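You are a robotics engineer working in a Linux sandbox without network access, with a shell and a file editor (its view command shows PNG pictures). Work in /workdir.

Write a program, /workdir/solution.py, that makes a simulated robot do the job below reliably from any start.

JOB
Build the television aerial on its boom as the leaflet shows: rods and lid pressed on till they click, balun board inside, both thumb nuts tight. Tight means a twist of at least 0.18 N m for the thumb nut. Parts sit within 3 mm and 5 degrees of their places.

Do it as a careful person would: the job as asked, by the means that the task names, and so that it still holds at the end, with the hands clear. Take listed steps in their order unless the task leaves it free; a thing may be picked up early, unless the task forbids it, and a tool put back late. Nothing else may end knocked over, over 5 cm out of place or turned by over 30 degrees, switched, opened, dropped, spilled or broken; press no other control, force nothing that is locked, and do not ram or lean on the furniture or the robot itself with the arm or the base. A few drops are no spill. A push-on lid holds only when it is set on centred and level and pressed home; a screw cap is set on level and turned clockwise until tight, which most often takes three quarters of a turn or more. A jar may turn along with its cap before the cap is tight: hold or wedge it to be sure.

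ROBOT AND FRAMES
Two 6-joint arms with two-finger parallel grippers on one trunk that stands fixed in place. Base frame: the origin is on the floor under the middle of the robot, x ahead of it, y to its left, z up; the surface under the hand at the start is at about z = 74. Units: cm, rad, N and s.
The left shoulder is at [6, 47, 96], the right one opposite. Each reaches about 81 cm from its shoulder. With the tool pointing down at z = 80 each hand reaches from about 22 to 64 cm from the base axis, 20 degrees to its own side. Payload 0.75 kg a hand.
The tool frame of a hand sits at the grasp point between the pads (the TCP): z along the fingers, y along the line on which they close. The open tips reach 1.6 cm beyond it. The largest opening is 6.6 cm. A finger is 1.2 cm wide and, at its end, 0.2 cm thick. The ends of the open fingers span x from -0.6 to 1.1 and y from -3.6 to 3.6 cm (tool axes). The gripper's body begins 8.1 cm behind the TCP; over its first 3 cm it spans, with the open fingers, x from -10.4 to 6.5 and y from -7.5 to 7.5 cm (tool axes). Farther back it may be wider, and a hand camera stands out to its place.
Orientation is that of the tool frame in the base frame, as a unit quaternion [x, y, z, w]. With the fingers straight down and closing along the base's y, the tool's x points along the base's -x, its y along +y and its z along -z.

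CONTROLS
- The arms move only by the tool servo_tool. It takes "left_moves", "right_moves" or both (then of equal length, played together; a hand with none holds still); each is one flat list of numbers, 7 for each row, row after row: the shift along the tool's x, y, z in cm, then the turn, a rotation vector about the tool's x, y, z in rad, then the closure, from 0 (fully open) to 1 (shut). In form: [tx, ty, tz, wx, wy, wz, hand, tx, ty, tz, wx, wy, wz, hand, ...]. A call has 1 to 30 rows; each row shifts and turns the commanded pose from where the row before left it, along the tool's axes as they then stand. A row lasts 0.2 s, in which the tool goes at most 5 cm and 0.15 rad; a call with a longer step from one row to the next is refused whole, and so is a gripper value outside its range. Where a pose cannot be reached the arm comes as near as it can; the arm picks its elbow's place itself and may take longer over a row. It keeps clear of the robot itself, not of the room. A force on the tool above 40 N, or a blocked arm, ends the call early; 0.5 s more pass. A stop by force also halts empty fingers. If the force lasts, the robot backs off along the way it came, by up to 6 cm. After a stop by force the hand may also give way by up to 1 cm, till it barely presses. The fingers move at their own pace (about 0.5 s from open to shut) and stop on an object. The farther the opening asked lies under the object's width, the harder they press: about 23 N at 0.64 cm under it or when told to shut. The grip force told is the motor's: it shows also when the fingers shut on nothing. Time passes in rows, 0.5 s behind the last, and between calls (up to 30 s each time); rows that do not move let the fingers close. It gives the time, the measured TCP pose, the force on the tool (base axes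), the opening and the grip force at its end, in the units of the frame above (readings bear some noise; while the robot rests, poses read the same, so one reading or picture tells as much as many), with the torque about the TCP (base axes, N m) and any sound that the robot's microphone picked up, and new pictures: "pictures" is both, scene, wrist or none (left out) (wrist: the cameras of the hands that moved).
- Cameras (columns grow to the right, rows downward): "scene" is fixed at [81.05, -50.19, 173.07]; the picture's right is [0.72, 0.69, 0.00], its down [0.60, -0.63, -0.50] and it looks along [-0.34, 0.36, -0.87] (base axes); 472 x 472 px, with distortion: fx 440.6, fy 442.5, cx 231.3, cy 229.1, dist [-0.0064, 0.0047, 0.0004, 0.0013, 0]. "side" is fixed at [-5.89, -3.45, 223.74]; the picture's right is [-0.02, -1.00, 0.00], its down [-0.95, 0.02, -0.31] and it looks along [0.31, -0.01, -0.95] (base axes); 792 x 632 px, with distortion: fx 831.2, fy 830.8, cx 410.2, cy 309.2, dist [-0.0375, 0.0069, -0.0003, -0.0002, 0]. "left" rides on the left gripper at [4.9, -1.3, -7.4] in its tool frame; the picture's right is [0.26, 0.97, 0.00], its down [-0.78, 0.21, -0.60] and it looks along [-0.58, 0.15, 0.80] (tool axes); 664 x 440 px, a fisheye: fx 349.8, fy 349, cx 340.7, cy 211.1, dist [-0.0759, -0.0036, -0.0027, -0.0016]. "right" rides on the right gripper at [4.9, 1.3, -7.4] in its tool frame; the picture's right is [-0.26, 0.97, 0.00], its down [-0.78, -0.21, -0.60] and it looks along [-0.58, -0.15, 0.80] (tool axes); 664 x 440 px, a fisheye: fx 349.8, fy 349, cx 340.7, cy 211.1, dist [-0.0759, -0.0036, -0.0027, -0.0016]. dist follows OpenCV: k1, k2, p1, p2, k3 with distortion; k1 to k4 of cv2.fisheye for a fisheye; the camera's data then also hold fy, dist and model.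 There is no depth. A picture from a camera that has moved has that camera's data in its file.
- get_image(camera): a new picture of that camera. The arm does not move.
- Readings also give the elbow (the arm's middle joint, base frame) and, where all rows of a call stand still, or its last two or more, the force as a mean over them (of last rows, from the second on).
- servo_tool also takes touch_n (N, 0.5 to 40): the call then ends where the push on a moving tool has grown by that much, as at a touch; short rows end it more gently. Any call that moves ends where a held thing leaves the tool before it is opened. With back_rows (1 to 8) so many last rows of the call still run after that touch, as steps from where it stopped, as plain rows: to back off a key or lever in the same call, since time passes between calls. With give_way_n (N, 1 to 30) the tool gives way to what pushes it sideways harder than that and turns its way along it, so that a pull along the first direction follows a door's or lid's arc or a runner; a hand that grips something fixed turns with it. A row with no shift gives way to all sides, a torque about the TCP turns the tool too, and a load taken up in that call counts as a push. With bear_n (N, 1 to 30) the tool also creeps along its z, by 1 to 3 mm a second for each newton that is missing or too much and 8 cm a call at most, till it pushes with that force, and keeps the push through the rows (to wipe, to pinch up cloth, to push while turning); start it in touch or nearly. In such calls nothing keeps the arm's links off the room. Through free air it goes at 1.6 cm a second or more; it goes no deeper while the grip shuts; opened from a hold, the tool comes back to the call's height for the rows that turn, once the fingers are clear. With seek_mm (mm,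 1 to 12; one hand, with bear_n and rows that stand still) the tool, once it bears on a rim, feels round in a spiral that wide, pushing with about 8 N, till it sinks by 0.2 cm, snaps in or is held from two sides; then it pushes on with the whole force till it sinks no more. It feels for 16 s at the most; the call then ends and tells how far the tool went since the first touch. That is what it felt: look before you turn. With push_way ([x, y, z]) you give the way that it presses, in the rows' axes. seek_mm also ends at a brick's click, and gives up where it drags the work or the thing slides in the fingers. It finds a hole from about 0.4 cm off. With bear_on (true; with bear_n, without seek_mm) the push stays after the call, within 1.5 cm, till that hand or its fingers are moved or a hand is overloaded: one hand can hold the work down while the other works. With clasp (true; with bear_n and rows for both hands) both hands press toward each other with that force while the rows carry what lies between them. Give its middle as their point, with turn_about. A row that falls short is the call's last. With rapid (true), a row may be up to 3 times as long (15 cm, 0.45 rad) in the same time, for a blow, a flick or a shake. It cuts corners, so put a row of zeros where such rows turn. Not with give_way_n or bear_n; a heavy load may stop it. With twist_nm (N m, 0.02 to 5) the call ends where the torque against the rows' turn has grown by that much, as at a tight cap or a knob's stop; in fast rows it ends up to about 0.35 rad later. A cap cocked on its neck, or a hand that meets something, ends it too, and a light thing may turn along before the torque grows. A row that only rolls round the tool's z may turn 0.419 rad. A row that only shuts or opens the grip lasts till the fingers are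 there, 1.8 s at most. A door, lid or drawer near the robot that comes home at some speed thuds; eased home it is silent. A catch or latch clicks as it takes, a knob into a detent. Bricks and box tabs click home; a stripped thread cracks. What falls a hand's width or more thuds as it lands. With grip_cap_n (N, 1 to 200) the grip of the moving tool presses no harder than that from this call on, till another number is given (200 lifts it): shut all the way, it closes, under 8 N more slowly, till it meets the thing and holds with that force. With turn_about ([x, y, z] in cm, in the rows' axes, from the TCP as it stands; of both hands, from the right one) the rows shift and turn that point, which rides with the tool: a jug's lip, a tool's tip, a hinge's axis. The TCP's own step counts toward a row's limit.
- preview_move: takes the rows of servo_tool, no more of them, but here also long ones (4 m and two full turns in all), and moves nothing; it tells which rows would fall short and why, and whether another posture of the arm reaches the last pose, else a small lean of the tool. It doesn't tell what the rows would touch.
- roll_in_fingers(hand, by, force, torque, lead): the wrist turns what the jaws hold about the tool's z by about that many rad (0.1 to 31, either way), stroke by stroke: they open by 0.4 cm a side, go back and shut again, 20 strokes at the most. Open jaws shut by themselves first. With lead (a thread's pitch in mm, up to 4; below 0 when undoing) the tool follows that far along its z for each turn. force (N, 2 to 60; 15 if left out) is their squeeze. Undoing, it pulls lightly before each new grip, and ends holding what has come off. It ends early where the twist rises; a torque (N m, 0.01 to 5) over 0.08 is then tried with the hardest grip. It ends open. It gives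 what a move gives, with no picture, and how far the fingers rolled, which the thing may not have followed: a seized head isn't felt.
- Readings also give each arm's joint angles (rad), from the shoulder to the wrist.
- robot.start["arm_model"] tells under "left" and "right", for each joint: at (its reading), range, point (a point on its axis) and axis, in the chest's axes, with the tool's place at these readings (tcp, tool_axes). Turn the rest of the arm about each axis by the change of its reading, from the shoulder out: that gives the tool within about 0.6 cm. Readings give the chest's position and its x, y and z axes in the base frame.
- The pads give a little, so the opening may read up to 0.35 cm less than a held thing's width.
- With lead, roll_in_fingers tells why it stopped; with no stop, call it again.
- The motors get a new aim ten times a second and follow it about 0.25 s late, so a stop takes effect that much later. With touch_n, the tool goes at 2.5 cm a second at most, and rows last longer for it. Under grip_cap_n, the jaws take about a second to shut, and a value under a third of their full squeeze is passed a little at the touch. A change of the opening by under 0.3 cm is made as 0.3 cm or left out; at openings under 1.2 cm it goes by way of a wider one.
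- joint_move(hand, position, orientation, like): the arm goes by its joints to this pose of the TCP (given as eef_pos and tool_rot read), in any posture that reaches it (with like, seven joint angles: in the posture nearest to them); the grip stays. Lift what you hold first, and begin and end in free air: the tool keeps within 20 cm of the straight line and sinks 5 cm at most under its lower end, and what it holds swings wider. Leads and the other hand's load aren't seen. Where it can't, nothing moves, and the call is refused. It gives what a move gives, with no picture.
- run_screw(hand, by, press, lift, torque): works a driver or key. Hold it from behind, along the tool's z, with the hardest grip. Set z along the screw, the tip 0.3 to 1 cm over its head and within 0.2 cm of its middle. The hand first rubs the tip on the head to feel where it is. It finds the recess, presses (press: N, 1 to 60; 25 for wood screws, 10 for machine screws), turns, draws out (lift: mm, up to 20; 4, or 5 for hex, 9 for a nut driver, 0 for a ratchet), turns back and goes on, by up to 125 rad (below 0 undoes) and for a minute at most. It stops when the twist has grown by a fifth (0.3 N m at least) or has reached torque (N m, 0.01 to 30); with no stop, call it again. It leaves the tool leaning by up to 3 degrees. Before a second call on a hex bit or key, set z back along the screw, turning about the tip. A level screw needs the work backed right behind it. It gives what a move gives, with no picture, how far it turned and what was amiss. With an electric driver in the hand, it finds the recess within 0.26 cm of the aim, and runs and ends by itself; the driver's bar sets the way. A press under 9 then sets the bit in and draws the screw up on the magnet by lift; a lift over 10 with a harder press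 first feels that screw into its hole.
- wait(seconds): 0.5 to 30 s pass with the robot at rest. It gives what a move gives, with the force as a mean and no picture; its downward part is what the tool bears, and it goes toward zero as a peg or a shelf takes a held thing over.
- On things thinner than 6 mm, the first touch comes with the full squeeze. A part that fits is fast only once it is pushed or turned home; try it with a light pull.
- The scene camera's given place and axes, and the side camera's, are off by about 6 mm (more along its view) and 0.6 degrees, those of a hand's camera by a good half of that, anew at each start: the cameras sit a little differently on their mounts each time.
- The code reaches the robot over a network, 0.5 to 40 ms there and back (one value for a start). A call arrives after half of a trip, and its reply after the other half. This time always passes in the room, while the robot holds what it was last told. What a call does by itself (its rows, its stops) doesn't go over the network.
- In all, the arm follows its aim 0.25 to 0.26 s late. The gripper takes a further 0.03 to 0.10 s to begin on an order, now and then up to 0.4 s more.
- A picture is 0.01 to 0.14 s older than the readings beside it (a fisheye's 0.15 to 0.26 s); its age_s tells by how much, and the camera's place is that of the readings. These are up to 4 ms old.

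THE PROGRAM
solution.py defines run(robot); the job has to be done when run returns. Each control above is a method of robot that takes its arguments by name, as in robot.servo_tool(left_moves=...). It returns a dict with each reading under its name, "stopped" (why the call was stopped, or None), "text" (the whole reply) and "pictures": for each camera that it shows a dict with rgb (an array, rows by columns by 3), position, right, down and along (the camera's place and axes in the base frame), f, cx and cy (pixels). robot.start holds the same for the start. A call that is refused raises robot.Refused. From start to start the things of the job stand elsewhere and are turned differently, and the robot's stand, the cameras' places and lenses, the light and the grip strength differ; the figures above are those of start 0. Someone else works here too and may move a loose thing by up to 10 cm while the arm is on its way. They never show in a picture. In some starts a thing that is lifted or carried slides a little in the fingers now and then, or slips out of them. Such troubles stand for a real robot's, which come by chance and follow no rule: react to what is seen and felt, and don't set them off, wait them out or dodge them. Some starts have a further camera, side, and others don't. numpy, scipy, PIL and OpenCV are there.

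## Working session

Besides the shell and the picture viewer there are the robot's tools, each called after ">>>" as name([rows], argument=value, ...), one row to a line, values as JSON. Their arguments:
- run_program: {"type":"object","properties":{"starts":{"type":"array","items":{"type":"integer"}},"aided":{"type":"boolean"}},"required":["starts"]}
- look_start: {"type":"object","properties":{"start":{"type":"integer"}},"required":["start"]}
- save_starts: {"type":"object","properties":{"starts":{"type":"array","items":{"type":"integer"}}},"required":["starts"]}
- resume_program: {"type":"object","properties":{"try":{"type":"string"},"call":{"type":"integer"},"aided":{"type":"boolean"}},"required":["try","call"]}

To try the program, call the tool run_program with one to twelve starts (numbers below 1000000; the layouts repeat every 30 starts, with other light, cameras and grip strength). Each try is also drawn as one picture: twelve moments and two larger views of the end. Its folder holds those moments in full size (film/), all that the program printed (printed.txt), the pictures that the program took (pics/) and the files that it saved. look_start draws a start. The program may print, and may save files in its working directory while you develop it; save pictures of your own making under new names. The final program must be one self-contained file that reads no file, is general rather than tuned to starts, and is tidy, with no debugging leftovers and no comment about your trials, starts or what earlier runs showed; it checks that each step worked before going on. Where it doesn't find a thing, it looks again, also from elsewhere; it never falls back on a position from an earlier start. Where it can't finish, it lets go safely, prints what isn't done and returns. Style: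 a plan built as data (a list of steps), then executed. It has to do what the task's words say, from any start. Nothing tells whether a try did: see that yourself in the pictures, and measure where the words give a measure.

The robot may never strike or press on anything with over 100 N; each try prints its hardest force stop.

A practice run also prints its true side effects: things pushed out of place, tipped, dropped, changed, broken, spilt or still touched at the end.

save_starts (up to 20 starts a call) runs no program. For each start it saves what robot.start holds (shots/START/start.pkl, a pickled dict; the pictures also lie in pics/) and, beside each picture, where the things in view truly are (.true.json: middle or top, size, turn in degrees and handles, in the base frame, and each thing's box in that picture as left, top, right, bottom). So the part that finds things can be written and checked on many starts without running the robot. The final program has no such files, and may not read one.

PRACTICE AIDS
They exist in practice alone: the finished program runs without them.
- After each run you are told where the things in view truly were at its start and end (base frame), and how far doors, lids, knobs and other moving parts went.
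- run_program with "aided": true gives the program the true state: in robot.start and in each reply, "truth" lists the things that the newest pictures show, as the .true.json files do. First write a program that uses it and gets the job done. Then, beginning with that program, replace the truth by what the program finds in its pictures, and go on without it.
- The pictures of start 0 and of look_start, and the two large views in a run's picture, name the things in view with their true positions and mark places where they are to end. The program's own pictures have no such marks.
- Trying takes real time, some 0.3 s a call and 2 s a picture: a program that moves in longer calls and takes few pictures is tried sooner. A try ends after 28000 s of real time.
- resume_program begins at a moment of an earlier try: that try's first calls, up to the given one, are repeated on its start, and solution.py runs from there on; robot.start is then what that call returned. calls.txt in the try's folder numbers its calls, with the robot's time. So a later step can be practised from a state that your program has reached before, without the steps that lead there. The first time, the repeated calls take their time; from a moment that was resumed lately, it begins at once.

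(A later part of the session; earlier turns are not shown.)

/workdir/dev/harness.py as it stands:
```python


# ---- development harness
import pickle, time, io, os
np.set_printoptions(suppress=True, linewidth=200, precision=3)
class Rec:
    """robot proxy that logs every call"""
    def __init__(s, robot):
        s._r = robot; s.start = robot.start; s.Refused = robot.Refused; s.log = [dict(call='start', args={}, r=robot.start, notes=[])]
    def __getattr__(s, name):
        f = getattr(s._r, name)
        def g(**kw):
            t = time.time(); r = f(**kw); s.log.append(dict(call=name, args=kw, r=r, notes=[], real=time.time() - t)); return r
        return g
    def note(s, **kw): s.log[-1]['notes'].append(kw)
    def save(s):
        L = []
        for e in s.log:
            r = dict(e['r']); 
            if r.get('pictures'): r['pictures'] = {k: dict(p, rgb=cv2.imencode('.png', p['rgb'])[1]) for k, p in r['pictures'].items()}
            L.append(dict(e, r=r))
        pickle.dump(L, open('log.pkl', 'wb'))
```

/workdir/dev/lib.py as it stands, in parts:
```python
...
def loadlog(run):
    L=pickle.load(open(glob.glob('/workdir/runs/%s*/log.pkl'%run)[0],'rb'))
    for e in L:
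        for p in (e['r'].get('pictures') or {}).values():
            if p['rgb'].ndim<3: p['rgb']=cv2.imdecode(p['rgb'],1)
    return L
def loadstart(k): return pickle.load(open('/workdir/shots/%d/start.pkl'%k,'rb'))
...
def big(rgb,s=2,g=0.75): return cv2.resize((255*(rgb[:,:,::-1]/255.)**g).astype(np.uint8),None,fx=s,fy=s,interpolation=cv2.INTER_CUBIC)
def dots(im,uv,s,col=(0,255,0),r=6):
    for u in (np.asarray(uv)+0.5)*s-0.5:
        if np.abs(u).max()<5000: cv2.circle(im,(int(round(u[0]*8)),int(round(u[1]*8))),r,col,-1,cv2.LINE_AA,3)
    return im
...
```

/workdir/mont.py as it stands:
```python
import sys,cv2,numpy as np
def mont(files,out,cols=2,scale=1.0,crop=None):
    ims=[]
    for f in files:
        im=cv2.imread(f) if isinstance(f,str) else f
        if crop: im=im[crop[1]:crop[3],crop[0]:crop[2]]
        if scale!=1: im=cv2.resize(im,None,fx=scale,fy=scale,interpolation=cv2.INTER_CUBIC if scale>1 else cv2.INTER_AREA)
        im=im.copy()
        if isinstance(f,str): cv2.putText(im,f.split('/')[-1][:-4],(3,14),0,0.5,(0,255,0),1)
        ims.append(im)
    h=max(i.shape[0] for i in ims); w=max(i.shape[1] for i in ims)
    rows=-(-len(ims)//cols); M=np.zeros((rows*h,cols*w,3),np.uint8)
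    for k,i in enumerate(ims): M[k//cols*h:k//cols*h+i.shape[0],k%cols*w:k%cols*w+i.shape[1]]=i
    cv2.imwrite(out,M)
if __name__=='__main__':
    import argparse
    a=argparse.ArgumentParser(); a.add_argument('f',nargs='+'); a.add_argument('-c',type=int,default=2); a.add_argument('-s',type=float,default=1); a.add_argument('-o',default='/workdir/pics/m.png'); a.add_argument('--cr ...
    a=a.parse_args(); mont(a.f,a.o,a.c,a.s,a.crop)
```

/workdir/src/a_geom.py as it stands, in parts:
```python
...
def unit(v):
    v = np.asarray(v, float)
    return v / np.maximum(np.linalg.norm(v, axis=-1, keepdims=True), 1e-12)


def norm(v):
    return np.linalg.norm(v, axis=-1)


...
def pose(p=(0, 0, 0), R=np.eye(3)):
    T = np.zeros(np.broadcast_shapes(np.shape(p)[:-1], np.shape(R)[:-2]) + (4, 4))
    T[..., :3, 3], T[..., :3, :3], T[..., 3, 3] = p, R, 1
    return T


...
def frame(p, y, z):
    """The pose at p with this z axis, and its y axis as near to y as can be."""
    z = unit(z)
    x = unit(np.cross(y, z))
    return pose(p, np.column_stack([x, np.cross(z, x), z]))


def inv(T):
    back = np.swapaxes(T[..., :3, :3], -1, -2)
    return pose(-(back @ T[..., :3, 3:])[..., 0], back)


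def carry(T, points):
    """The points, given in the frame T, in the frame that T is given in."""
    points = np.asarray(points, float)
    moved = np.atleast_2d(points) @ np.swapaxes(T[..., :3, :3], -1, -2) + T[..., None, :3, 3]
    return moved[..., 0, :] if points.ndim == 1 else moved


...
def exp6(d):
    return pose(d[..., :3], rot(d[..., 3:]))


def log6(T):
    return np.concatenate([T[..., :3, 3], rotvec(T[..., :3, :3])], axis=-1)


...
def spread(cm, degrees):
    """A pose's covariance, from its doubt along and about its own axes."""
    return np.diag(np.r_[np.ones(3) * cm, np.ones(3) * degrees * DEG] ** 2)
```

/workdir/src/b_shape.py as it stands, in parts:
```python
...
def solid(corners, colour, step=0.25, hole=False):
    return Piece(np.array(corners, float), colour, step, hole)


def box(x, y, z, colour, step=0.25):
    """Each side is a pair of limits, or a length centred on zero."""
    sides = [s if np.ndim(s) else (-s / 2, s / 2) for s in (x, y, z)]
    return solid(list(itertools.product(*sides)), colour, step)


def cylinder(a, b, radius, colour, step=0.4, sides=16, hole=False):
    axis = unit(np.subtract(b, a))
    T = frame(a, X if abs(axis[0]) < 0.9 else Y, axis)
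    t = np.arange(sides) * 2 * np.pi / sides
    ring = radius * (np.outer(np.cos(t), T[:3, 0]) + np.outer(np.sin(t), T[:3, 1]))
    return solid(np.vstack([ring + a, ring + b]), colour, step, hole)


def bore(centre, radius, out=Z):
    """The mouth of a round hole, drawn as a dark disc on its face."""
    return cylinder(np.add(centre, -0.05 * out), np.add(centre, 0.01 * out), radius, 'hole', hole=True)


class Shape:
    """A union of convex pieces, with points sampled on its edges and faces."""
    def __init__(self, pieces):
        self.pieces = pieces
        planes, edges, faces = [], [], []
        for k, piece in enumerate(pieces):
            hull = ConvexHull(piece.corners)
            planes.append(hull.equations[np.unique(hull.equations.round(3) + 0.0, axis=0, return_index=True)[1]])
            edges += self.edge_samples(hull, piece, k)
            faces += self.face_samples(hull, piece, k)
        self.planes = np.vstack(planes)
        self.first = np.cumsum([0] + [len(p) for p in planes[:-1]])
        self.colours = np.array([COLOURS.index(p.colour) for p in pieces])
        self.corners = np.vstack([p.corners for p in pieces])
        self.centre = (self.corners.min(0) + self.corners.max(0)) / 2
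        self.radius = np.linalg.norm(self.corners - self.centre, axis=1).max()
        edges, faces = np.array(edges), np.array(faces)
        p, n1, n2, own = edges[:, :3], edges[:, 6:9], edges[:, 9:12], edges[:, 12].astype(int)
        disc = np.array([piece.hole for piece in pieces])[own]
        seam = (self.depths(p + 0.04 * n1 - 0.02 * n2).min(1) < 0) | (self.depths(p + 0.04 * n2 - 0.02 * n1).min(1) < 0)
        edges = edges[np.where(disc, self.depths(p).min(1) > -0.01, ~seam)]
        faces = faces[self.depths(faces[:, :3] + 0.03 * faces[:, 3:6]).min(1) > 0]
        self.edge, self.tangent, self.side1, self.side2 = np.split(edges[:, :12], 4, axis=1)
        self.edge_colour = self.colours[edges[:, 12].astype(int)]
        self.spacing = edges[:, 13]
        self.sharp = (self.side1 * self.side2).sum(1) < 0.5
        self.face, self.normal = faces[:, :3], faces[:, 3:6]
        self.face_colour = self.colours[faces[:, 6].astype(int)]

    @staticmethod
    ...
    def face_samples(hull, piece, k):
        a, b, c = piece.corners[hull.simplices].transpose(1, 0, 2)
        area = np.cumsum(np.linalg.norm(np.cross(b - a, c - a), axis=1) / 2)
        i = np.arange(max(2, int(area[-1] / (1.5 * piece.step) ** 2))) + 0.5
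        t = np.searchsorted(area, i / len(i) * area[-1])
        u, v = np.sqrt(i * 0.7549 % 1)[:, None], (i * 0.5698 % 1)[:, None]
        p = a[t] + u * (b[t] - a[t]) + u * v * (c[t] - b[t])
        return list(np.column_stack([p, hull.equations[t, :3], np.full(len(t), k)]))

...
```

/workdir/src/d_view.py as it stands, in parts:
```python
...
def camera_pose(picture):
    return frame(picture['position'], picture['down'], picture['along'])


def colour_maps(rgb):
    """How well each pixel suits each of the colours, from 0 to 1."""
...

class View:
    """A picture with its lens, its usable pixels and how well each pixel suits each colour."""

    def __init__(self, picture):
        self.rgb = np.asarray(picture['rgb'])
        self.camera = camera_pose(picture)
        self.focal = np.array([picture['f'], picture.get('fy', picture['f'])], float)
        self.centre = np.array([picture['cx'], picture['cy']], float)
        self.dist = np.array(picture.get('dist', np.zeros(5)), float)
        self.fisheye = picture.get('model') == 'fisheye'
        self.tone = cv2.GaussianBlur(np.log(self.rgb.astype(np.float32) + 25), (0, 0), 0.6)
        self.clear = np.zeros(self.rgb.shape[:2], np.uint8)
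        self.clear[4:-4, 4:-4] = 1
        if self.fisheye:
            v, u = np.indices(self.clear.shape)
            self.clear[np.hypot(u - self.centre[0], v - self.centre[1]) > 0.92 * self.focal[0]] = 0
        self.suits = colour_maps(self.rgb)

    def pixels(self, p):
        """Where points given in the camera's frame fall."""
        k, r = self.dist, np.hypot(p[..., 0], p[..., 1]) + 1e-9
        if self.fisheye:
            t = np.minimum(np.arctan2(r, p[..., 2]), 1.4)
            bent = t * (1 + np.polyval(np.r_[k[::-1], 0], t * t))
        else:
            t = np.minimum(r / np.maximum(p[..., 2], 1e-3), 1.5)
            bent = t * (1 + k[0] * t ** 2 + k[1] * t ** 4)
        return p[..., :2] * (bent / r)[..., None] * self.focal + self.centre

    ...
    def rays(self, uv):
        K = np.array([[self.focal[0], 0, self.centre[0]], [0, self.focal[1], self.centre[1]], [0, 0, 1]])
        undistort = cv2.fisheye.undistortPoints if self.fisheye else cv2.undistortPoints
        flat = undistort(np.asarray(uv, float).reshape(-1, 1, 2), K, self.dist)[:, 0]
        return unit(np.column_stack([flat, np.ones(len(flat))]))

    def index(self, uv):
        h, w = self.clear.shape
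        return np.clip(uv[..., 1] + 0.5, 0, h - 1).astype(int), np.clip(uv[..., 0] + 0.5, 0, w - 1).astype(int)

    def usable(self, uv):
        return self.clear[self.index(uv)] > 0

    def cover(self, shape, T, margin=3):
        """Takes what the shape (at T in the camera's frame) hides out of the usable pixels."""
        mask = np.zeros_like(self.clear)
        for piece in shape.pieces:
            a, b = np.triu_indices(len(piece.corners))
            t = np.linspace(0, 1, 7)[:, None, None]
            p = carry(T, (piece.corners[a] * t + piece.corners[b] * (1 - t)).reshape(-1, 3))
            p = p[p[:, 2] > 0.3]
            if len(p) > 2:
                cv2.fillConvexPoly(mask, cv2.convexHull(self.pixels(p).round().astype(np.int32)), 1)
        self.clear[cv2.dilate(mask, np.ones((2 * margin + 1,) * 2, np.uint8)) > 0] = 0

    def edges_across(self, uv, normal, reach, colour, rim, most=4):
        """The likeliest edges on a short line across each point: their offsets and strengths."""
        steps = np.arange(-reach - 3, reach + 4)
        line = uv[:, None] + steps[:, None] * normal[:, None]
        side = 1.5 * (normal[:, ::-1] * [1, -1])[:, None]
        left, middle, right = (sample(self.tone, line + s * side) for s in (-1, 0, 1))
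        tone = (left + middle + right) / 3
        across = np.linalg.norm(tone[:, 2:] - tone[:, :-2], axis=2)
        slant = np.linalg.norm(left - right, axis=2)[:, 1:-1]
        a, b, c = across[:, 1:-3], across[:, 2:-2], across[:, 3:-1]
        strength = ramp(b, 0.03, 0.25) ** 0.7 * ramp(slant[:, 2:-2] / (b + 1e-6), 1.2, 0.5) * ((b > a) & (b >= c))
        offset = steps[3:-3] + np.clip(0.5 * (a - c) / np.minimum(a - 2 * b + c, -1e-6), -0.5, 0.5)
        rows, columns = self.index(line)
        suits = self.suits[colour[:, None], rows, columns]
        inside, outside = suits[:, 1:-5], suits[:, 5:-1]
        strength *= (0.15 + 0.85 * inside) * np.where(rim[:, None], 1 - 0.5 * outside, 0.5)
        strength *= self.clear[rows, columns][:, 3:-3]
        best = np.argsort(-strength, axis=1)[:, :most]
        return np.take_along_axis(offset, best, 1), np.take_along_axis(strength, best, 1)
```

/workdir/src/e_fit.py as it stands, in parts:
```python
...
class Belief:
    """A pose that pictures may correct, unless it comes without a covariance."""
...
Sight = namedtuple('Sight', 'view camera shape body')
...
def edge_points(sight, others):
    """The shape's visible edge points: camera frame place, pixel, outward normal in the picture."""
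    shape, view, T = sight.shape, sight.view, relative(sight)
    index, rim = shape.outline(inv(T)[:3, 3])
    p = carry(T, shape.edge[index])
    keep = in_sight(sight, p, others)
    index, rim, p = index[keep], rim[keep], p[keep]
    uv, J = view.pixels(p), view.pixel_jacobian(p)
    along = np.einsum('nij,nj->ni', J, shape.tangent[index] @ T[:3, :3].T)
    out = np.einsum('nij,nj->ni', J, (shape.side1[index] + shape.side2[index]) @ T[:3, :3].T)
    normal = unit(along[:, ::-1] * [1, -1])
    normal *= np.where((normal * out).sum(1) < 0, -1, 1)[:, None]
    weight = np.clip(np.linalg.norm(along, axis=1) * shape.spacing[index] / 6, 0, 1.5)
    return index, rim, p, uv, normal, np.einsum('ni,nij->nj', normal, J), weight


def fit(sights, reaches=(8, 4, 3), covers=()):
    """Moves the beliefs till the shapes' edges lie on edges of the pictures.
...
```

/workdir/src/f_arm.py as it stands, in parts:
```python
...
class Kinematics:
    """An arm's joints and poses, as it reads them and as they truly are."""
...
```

View /workdir/pics/m.png

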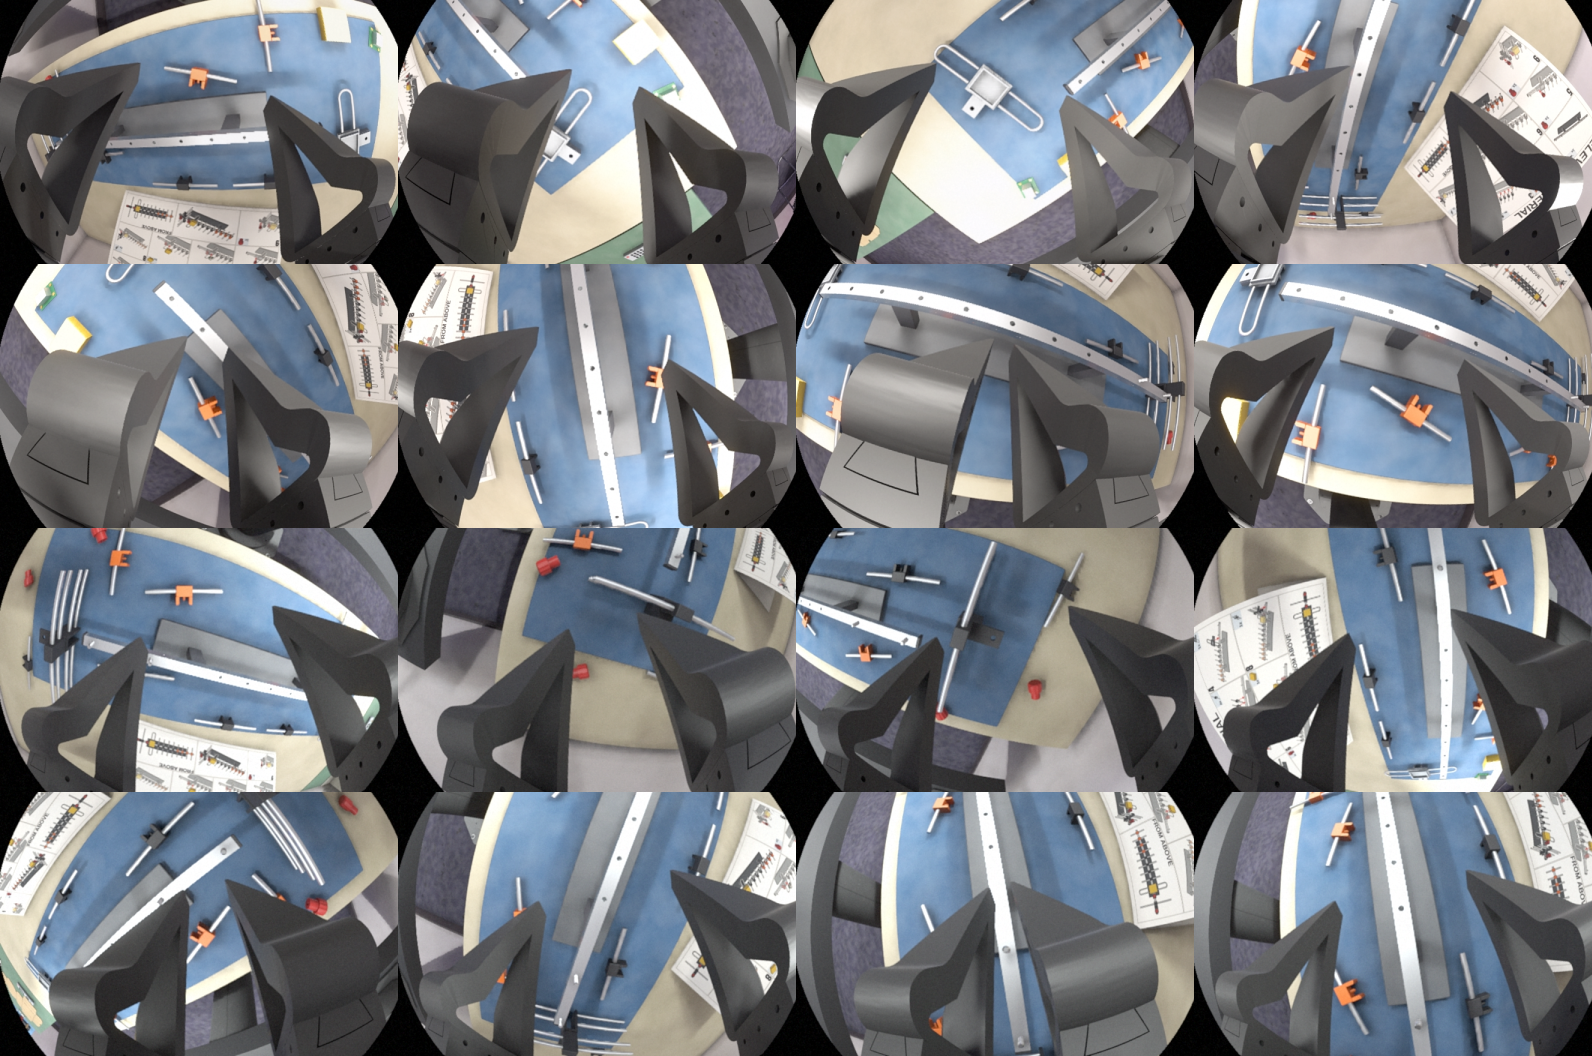

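```bash
cd /workdir && export OMP_NUM_THREADS=1 && cat > dev/fing.py <<'E'
exec(open('/workdir/dev/lib.py').read())
from scipy.optimize import least_squares
from scipy.sparse import lil_matrix
NOM={s:frame([4.86,y*1.28,-7.43],[-0.776,-y*0.206,-0.596],[-0.577,-y*0.154,0.802]) for s,y in(('left',-1),('right',1))}
G={}; M={'left':[],'right':[]}
for k in range(30):
    S=loadstart(k)
    for s in NOM: G[k,s]=[(View(S['pictures'][s]),S[s+'_width'])]; M[s].append(log6(inv(NOM[s])@Kinematics(S,s).mount))
for s in NOM: NOM[s]=NOM[s]@exp6(np.mean(M[s],0)); print(s,NOM[s])
for k in(0,3,6,7):
    L=loadlog('008_start%d'%k)
    for p,e in zip(L,L[1:]):
        for n in e['notes']:
            if 'view' in n: G[k,n['view']].append((View(e['r']['pictures'][n['view']]),p['r'][n['view']+'_width']))
for g in G.values():
    for v,w in g: v.suits=v.suits[7:8]*0+1
# params: tip xa xb, inner0, thick ; at z=-4: xa_in, xb_in, toe_a, toe_b, xb_out, y_out
P=np.array([-0.35,0.85,0.0,0.2,-2.0,2.0,0.55,0.55,2.0,2.2])
def lines(P,w,sg):
    y=w/2
    A=[((P[0],y+P[2],1.6),(P[4],y+P[6],-4)),((P[1],y+P[2],1.6),(P[5],y+P[7],-4)),((P[1],y+P[2]+P[3],1.6),(P[8],y+P[9],-4)),((P[0],y+P[2],1.6),(P[1],y+P[2],1.6))]
    return np.array(A)*[1,sg,1]
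keys=list(G); D=np.zeros((len(keys),6))
for reach in(14,10,6,4,3,3):
    obs=[]
    for gi,key in enumerate(keys):
        C=NOM[key[1]]@exp6(D[gi])
        for v,w in G[key]:
            for sg in(-1,1):
                for li,(a,b) in enumerate(lines(P,w,sg)):
                    if li==1 and reach>5: continue
                    t=np.linspace(0.04,0.92,16)[:,None] if li<3 else np.linspace(.2,.8,4)[:,None]; p=carry(inv(C),a+(b-a)*t); uv=v.pixels(p); n=unit((v.pixels(carry(inv(C),a+(b-a)*(t+.01)))-uv)[:,::-1]*[1,-1])
                    eye=C[:3,3]
                    if li in(0,3) and sg*eye[1]>w/2-0.3: continue
                    o,st=v.edges_across(uv,n,reach,np.zeros(len(uv),int),np.zeros(len(uv),bool)); st=st*np.exp(-.5*(o/reach*1.5)**2); j=st.argmax(1); o=o[np.arange(len(o)),j]; ok=st.max(1)>0.2
                    if ok.any():
                        for r in v.rays((uv+o[:,None]*n)[ok]): obs.append(np.r_[gi,w,sg,li,r,1/np.sqrt(len(G[key]))])
    O=np.array(obs); gi=O[:,0].astype(int); li=O[:,3].astype(int); N=np.array([NOM[k[1]] for k in keys])
    def res(x):
        P,D=x[:10],x[10:].reshape(-1,6); C=(N@exp6(D))[gi]; l=lines(P,0,1)[li]+O[:,1,None,None]/2*Y; l[:,:,1]*=O[:,2,None]
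        n=unit(np.cross(l[:,0]-C[:,:3,3],l[:,1]-C[:,:3,3])); r=(n*np.einsum('nij,nj->ni',C[:,:3,:3],O[:,4:7])).sum(1)*350
        sc=reach/4; r=r/np.sqrt(1+np.abs(r)/sc)**1.5
        return np.r_[r*O[:,7]**.5,(D/[.2,.2,.2,.006,.006,.006]).ravel()*1.0,(P[2]-0)/0.1]
    sp=lil_matrix((len(O)+6*len(keys)+1,10+6*len(keys))); sp[:len(O),:10]=1; sp[-1,2]=1
    for j in range(6): sp[np.arange(len(O)),10+6*gi+j]=1
    for j in range(6*len(keys)): sp[len(O)+j,10+j]=1
    s=least_squares(res,np.r_[P,D.ravel()],jac_sparsity=sp,x_scale='jac',max_nfev=15); P,D=s.x[:10],s.x[10:].reshape(-1,6)
    print(reach,len(O),P,[np.median(np.abs(s.fun[:len(O)][li==j])).round(2) for j in range(4) if (li==j).any()],D.mean(0),D.std(0),flush=True)
pickle.dump((P,dict(zip(keys,D)),NOM),open('/workdir/dev/fing.pkl','wb'))
for k in [(0,'left'),(0,'right')]: print(D[keys.index(k)]*[1,1,1,57,57,57])
ims=[]
for key,j in(((7,'left'),0),((7,'left'),2),((7,'right'),5),((3,'right'),7)):
    v,w=G[key][j]; C=NOM[key[1]]@exp6(D[keys.index(key)]); im=big(v.rgb,1.2,0.6)
    for sg in(-1,1):
        for a,b in lines(P,w,sg): dots(im,v.pixels(carry(inv(C),np.linspace(a,b,15))),1.2)
    ims.append(im)
mont(ims,'/workdir/pics/m.png',2)
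E
time python3 dev/fing.py
```

```text
left [[ 0.257 -0.776 -0.577  4.862]
 [ 0.966  0.206  0.153 -1.284]
 [-0.    -0.597  0.802 -7.433]
 [ 0.     0.     0.     1.   ]]
right [[-0.256 -0.776 -0.577  4.863]
 [ 0.967 -0.206 -0.153  1.276]
 [-0.    -0.597  0.802 -7.42 ]
 [ 0.     0.     0.     1.   ]]
14 9707 [-0.167  0.795  0.026  0.198 -2.129  2.     0.573  0.55   1.948  2.54 ] [np.float64(0.29), np.float64(0.25), np.float64(0.5)] [-0.009 -0.007 -0.002 -0.     0.002 -0.002] [0.155 0.157 0.375 0.004 0.007 0.009]
10 10036 [-0.138  0.83   0.014  0.216 -2.114  2.     0.55   0.55   1.962  2.603] [np.float64(0.11), np.float64(0.12), np.float64(0.17)] [-0.01  -0.048  0.068  0.     0.002 -0.001] [0.154 0.196 0.389 0.003 0.005 0.006]
6 10166 [-0.14   0.839  0.015  0.2   -2.121  2.     0.554  0.55   1.964  2.601] [np.float64(0.08), np.float64(0.09), np.float64(0.12)] [-0.002 -0.052  0.076  0.     0.001 -0.   ] [0.152 0.207 0.386 0.003 0.004 0.006]
4 13700 [-0.136  0.861  0.014  0.151 -2.067  1.918  0.527  0.6    1.969  2.593] [np.float64(0.09), np.float64(0.16), np.float64(0.1), np.float64(0.1)] [-0.003 -0.055  0.088  0.001  0.001 -0.   ] [0.159 0.208 0.382 0.003 0.003 0.005]
3 13650 [-0.137  0.86   0.016  0.152 -2.056  1.919  0.524  0.602  1.973  2.584] [np.float64(0.08), np.float64(0.13), np.float64(0.09), np.float64(0.1)] [-0.002 -0.052  0.084  0.001  0.001  0.   ] [0.159 0.203 0.379 0.003 0.003 0.004]
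3 13625 [-0.136  0.862  0.017  0.153 -2.051  1.921  0.522  0.601  1.976  2.583] [np.float64(0.08), np.float64(0.13), np.float64(0.09), np.float64(0.1)] [-0.001 -0.053  0.084  0.001  0.001  0.   ] [0.161 0.202 0.379 0.003 0.003 0.004]
[-0.178 -0.326  0.281  0.306 -0.071  0.145]
[ 0.227 -0.088 -0.235 -0.037  0.378 -0.013]
real	0m21.105s
user	0m17.780s
sys	0m3.394s
```

View /workdir/pics/m.png

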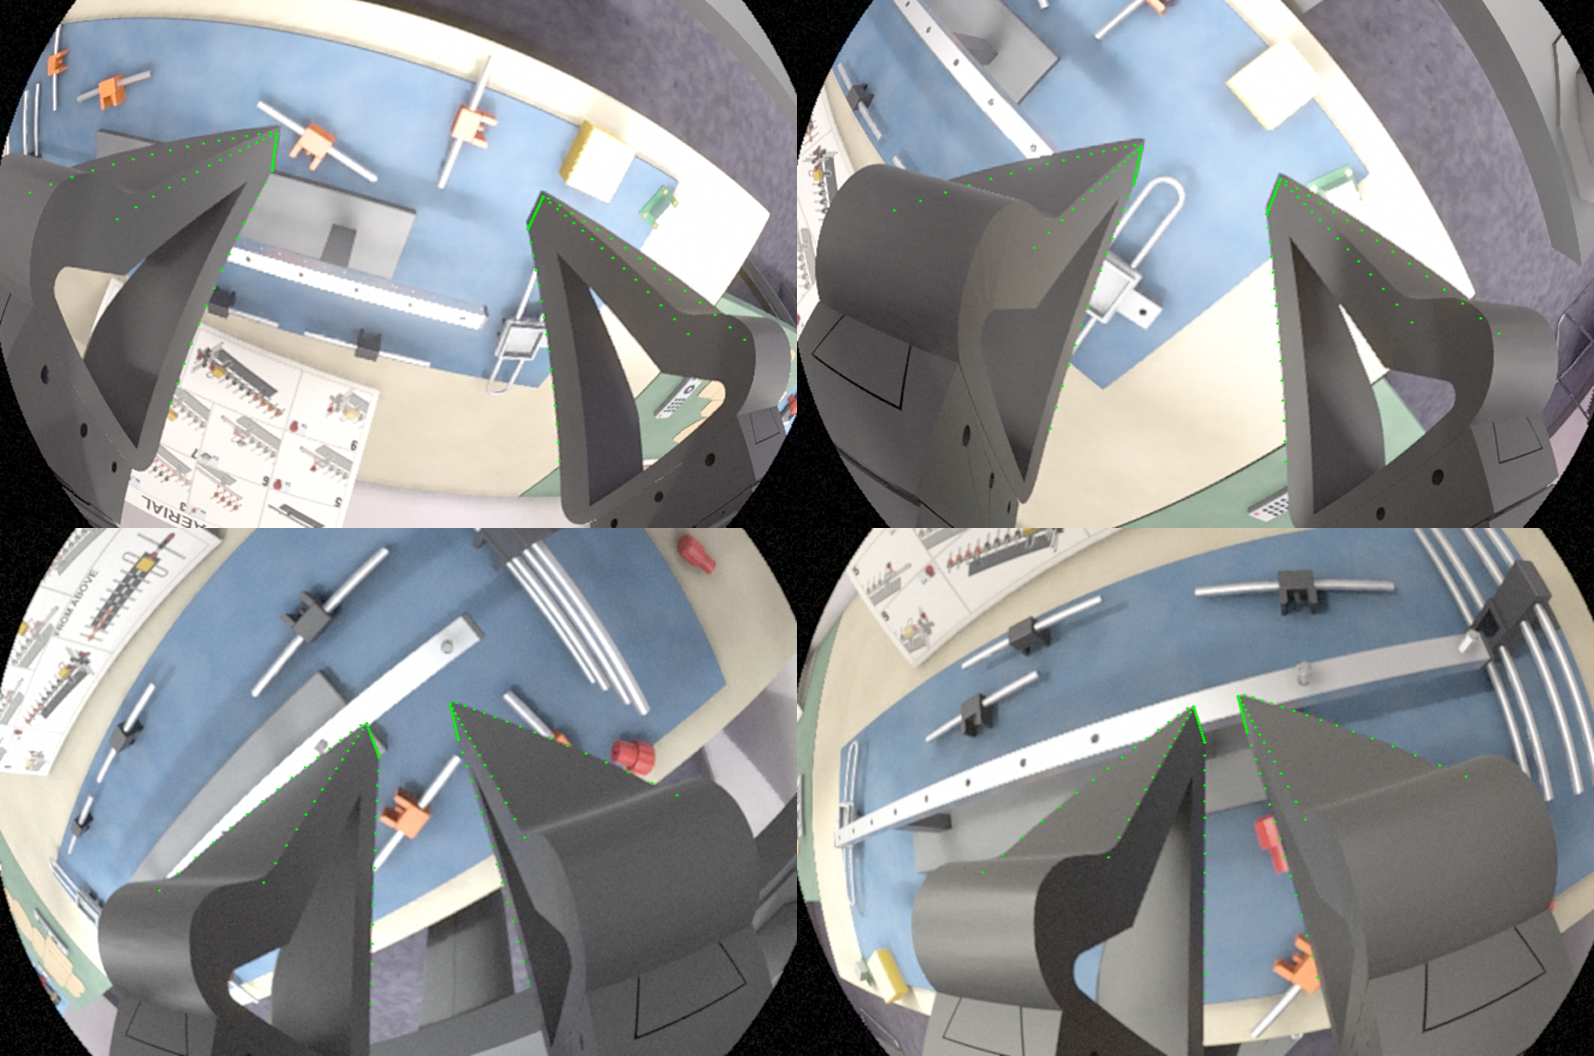

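```bash
cd /workdir
cat > src/c_things.py <<'E'


# -------------------------------------------------------------------- things
# Each part is drawn as it stands on the boom: x along the boom, z up, its lowest point at z = 0.

BOARD_TOP, BOARD_SIZE, BOARD_THICK = 74.8, np.array([90.0, 34.0]), 0.8
BOOM_TOP = 8.7
HOLES = -25.55 + 4.6 * np.arange(8)
STUDS = (17.0, 25.7)


def sides(a, b):
    """The limits from a to b, and their mirror image."""
    return [(a, b), (-b, -a)]


def board_shape():
    return Shape([box(*BOARD_SIZE, (-BOARD_THICK, 0), 'blue', 1.5)])


def border_shape():
    """Bands on either side of the board's edge, by which it is first found in a picture."""
    (x, y), z = BOARD_SIZE / 2, (-0.1, 0)
    return Shape([strip for a, b, colour in ((-2.5, 0, 'blue'), (0, 2.5, 'table')) for strip in
                  [box(2 * x, s, z, colour, 1.2) for s in sides(y + a, y + b)]
                  + [box(s, 2 * y - 5, z, colour, 1.2) for s in sides(x + a, x + b)]])


def boom_shape():
    tube = (BOOM_TOP - 1.5, BOOM_TOP)
    return Shape([box(54.55, 1.5, tube, 'metal', 0.6), box((-20, 17), 8, (0, 0.95), 'grey', 0.9)]
                 + [box(x, 1.5, tube, 'black', 0.4) for x in sides(27.275, 27.6)]
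                 + [box((x - 1, x + 1), 1.45, (0.95, tube[0]), 'black', 0.6) for x in (-13.9, 9.9)]
                 + [bore((x, 0, BOOM_TOP), 0.26) for x in HOLES]
                 + [cylinder((x, 0, BOOM_TOP), (x, 0, 10.5), 0.25, 'metal', 0.25) for x in STUDS])


def rod_shape(length, colour):
    leg = (1.3, 0), (1.3, 1.4), (0.8, 1.4), (0.8, 0.2), (1.0, 0)
    return Shape([box(1.8, 2.6, (1.4, 3.1), colour), cylinder((0, -length / 2, 2.25), (0, length / 2, 2.25), 0.3, 'metal')]
                 + [solid([(x, s * y, z) for x in (-0.9, 0.9) for y, z in leg], colour) for s in (-1, 1)])


def nut_shape():
    return Shape([cylinder((0, 0, 1.6), (0, 0, 3.4), 1.28, 'red', 0.3, 24),
                  cylinder((0, 0, 0), (0, 0, 1.6), 0.9, 'red', 0.3, 20), bore((0, 0, 0), 0.28, -Z)])


def balun_shape():
    return Shape([box(3.5, 4.3, (0, 0.18), 'green'), box(2.0, 2.6, (0.18, 2.2), 'metal')])


def lid_shape():
    return Shape([box(5.0, 5.8, (0, 2.6), 'yellow')])


def dipole_shape():
    floor, ledge, top = 1.7, 2.07, 2.8
    pieces = [box(5.0, 5.8, (1.3, floor), 'grey'), box((2.5, 5.7), 2.6, (1.3, 1.76), 'grey'), bore((4.5, 0, 1.76), 0.33)]
    pieces += [box((-2.5, 5.7), y, (0, 1.3), 'grey') for y in sides(0.8, 1.3)]
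    for (x, y), z in (((2.5, 2.9), (floor, ledge)), ((2.165, 2.565), (ledge, top))):
        pieces += [box(s, 2 * y, z, 'grey') for s in sides(1.87, x)] + [box(3.74, s, z, 'grey') for s in sides(2.285, y)]
    for s in (-1, 1):
        bend = [(1.43 * np.cos(t), s * (9.6 + 1.43 * np.sin(t)), 1.67) for t in np.linspace(0, np.pi, 6)]
        loop = [(1.43, s * 2.9, 1.67)] + bend + [(-1.43, s * 2.9, 1.67)]
        pieces += [cylinder(a, b, 0.28, 'metal', 0.5, 12) for a, b in zip(loop, loop[1:])]
    return Shape(pieces)


def reflector_shape():
    return Shape([box(1.7, 2.5, (5.3, 10.9), 'black', 0.3), box((0.85, 5.2), 2.5, (5.3, 5.9), 'black', 0.3),
                  bore((4.3, 0, 5.9), 0.33)]
                 + [box(3.0, y, (0, 5.3), 'black', 0.3) for y in sides(0.85, 1.25)]
                 + [cylinder((0, s * 1.25, z), (0, s * 12, z), 0.3, 'metal', 0.6)
                    for s in (-1, 1) for z in (0.9, 3.0, 7.0, 9.7)])


def finger_blades(width):
    tip = [(x, y, 1.6) for x in (-0.14, 0.86) for y in (0.015, 0.17)]
    root = [(x, y, -4.0) for x, y in ((-2.05, 0.52), (1.92, 0.6), (1.98, 2.58), (-2.05, 2.0))]
    return [solid((np.array(tip + root) + width / 2 * Y) * [1, s, 1], 'grey', 0.3) for s in (-1, 1)]


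def finger_roots(width):
    side = (-2.1, -3.8), (1.95, -3.75), (2.5, -4.3), (2.85, -5.0), (2.85, -5.8), (2.2, -6.6), (2.0, -8.2), (-2.9, -8.2), (-2.9, -6)
    corners = np.array([(x, y + width / 2, z) for x, z in side for y in (0.55, 2.95)])
    return [solid(corners * [1, s, 1], 'grey', 1.0) for s in (-1, 1)]
E
python3 - <<'E'
s=open('/workdir/src/b_shape.py').read()
s=s.replace("        self.face_colour = self.colours[faces[:, 6].astype(int)]\n","        self.face_colour, self.area = self.colours[faces[:, 6].astype(int)], faces[:, 7]\n")
s=s.replace("np.full(len(t), k)]))","np.tile([k, area[-1] / len(t)], (len(t), 1))]))")
open('/workdir/src/b_shape.py','w').write(s)
s=open('/workdir/src/d_view.py').read()
a=s.index("class View"); b=s.index("    def pixels(")
s=s[:a]+'''class View:
    """A picture with its lens, its camera's pose, its usable pixels and how well each pixel suits each colour."""

    def __init__(self, picture):
        self.camera = camera_pose(picture)
        self.focal = np.array([picture['f'], picture.get('fy', picture['f'])], float)
        self.centre = np.array([picture['cx'], picture['cy']], float)
        self.dist = np.array(picture.get('dist', np.zeros(5)), float)
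        self.fisheye = picture.get('model') == 'fisheye'
        self.rgb = np.asarray(picture['rgb'])
        tone = cv2.GaussianBlur(np.log(self.rgb.astype(np.float32) + 25), (0, 0), 0.6)
        self.tone = 2.0 * tone - 1.2 * tone.mean(2, keepdims=True)
        self.suits = colour_maps(self.rgb).astype(np.float16)
        self.clear = np.zeros(self.rgb.shape[:2], bool)
        self.clear[4:-4, 4:-4] = True
        if self.fisheye:
            v, u = np.indices(self.clear.shape)
            self.clear &= np.hypot(u - self.centre[0], v - self.centre[1]) < 0.92 * self.focal[0]

'''+s[b:]
a=s.index("    def usable("); b=s.index("    def edges_across(")
s=s[:a]+'''    def usable(self, uv):
        return self.clear[self.index(uv)]

    def silhouette(self, pieces, T, margin=0):
        """The pixels that the pieces, at T in the camera's frame, cover."""
        mask = np.zeros(self.clear.shape, np.uint8)
        for piece in pieces:
            a, b = piece.corners[np.array(np.triu_indices(len(piece.corners), 1))]
            steps = int(np.clip(norm(a - b).max() / 1.5, 1, 30)) if len(piece.corners) < 20 else 0
            p = carry(T, np.linspace(a, b, steps + 1).reshape(-1, 3) if steps else piece.corners)
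            p = p[p[:, 2] > 0.25 * norm(p)]
            if len(p) > 2:
                cv2.fillConvexPoly(mask, cv2.convexHull(self.pixels(p).round().astype(np.int32)), 1)
        return cv2.dilate(mask, np.ones((2 * margin + 1,) * 2, np.uint8)) > 0

'''+s[b:]
open('/workdir/src/d_view.py','w').write(s)
E
cat > /tmp/a.py <<'E'
exec(open('/workdir/dev/lib.py').read())
P,D,NOM=pickle.load(open('/workdir/dev/fing.pkl','rb'))
def find_seat(views,widths,mount):
    cam=Belief(mount,spread([.2,.2,.4],0.25)); tool=Belief(np.eye(4))
    sh={w:(Shape(finger_blades(w)),Shape(finger_roots(w))) for w in set(widths)}
    S=[Sight(v,cam,sh[w][0],tool) for v,w in zip(views,widths)]; C=[Sight(v,cam,sh[w][1],tool) for v,w in zip(views,widths)]
    return cam,fit(S,(24,16,10,5,3),C)
E=[]
for k in range(30):
    S=loadstart(k)
    for s in NOM:
        cam,(sup,n)=find_seat([View(S['pictures'][s])],[S[s+'_width']],NOM[s]); e=log6(inv(NOM[s]@exp6(D[k,s]))@cam.T); E.append(e)
        if norm(e[:3])>0.06: print(k,s,sup,n,e,D[k,s])
print(np.std(E,0),np.sqrt(np.diag(cam.covariance)))
L=loadlog('008_start7'); ims=[]
for p,e in zip(L,L[1:]):
    for n in e['notes']:
        if 'view' in n:
            s=n['view']; v=View(e['r']['pictures'][s]); w=p['r'][s+'_width']; m=v.silhouette(finger_blades(w)+finger_roots(w),inv(NOM[s]@exp6(D[7,s])),3); im=big(v.rgb,1,.6); im[m,1]+=40; ims.append(im)
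mont([ims[i] for i in(0,4,14,19)],'/workdir/pics/m.png',2)
E
export OMP_NUM_THREADS=1; time python3 /tmp/a.py
```

```text
0 right [0.478] [211.722] [-0.142 -0.088  0.63  -0.    -0.005  0.001] [ 0.227 -0.088 -0.235 -0.001  0.007 -0.   ]
3 left [0.604] [209.654] [ 0.257 -0.216  0.807 -0.001 -0.005  0.013] [-0.039  0.02  -0.716  0.     0.002 -0.003]
4 right [0.749] [206.094] [-0.201  0.325  0.491  0.001 -0.001  0.001] [ 0.087  0.093 -0.018 -0.001  0.002  0.004]
5 right [0.697] [196.642] [ 0.28   0.179 -0.669  0.    -0.006  0.012] [ 0.011 -0.235  0.277 -0.003  0.008 -0.011]
7 left [0.742] [204.692] [-0.049  0.216 -0.194  0.     0.002 -0.003] [0.069 0.103 0.296 0.002 0.    0.   ]
9 left [0.785] [203.877] [-0.269  0.183 -0.665  0.003  0.004 -0.014] [-0.034 -0.259  0.782  0.001 -0.006  0.01 ]
10 right [0.769] [210.336] [-0.033 -0.011  0.065  0.001  0.002 -0.001] [-0.324 -0.021  0.134  0.001 -0.002  0.002]
12 left [0.567] [207.085] [ 0.265 -0.207  0.767 -0.001 -0.005  0.011] [-0.108  0.376 -0.511 -0.     0.002 -0.001]
17 right [0.735] [208.704] [ 0.185  0.085 -0.595  0.001  0.001  0.001] [ 0.057 -0.478  0.963  0.001  0.002  0.002]
19 right [0.704] [195.309] [ 0.15   0.081 -0.634 -0.     0.003 -0.   ] [ 0.    -0.147  0.073  0.003 -0.001 -0.003]
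20 right [0.726] [192.522] [ 0.162  0.101 -0.675 -0.     0.001 -0.001] [-0.213 -0.032 -0.153 -0.     0.001  0.   ]
21 left [0.545] [210.978] [ 0.237 -0.215  0.788 -0.002 -0.002  0.011] [-0.038  0.142 -0.495  0.001 -0.002  0.005]
22 left [0.766] [204.993] [ 0.651  0.391  0.059  0.002  0.004 -0.005] [-0.168 -0.034  0.023  0.002 -0.001  0.001]
28 right [0.659] [203.224] [ 0.164  0.032 -0.575 -0.002  0.001  0.   ] [-0.097 -0.409  0.409  0.001 -0.     0.003]
[0.122 0.095 0.288 0.001 0.002 0.004] [0.036 0.026 0.028 0.003 0.003 0.002]
real	0m6.841s
user	0m6.240s
sys	0m0.570s
```

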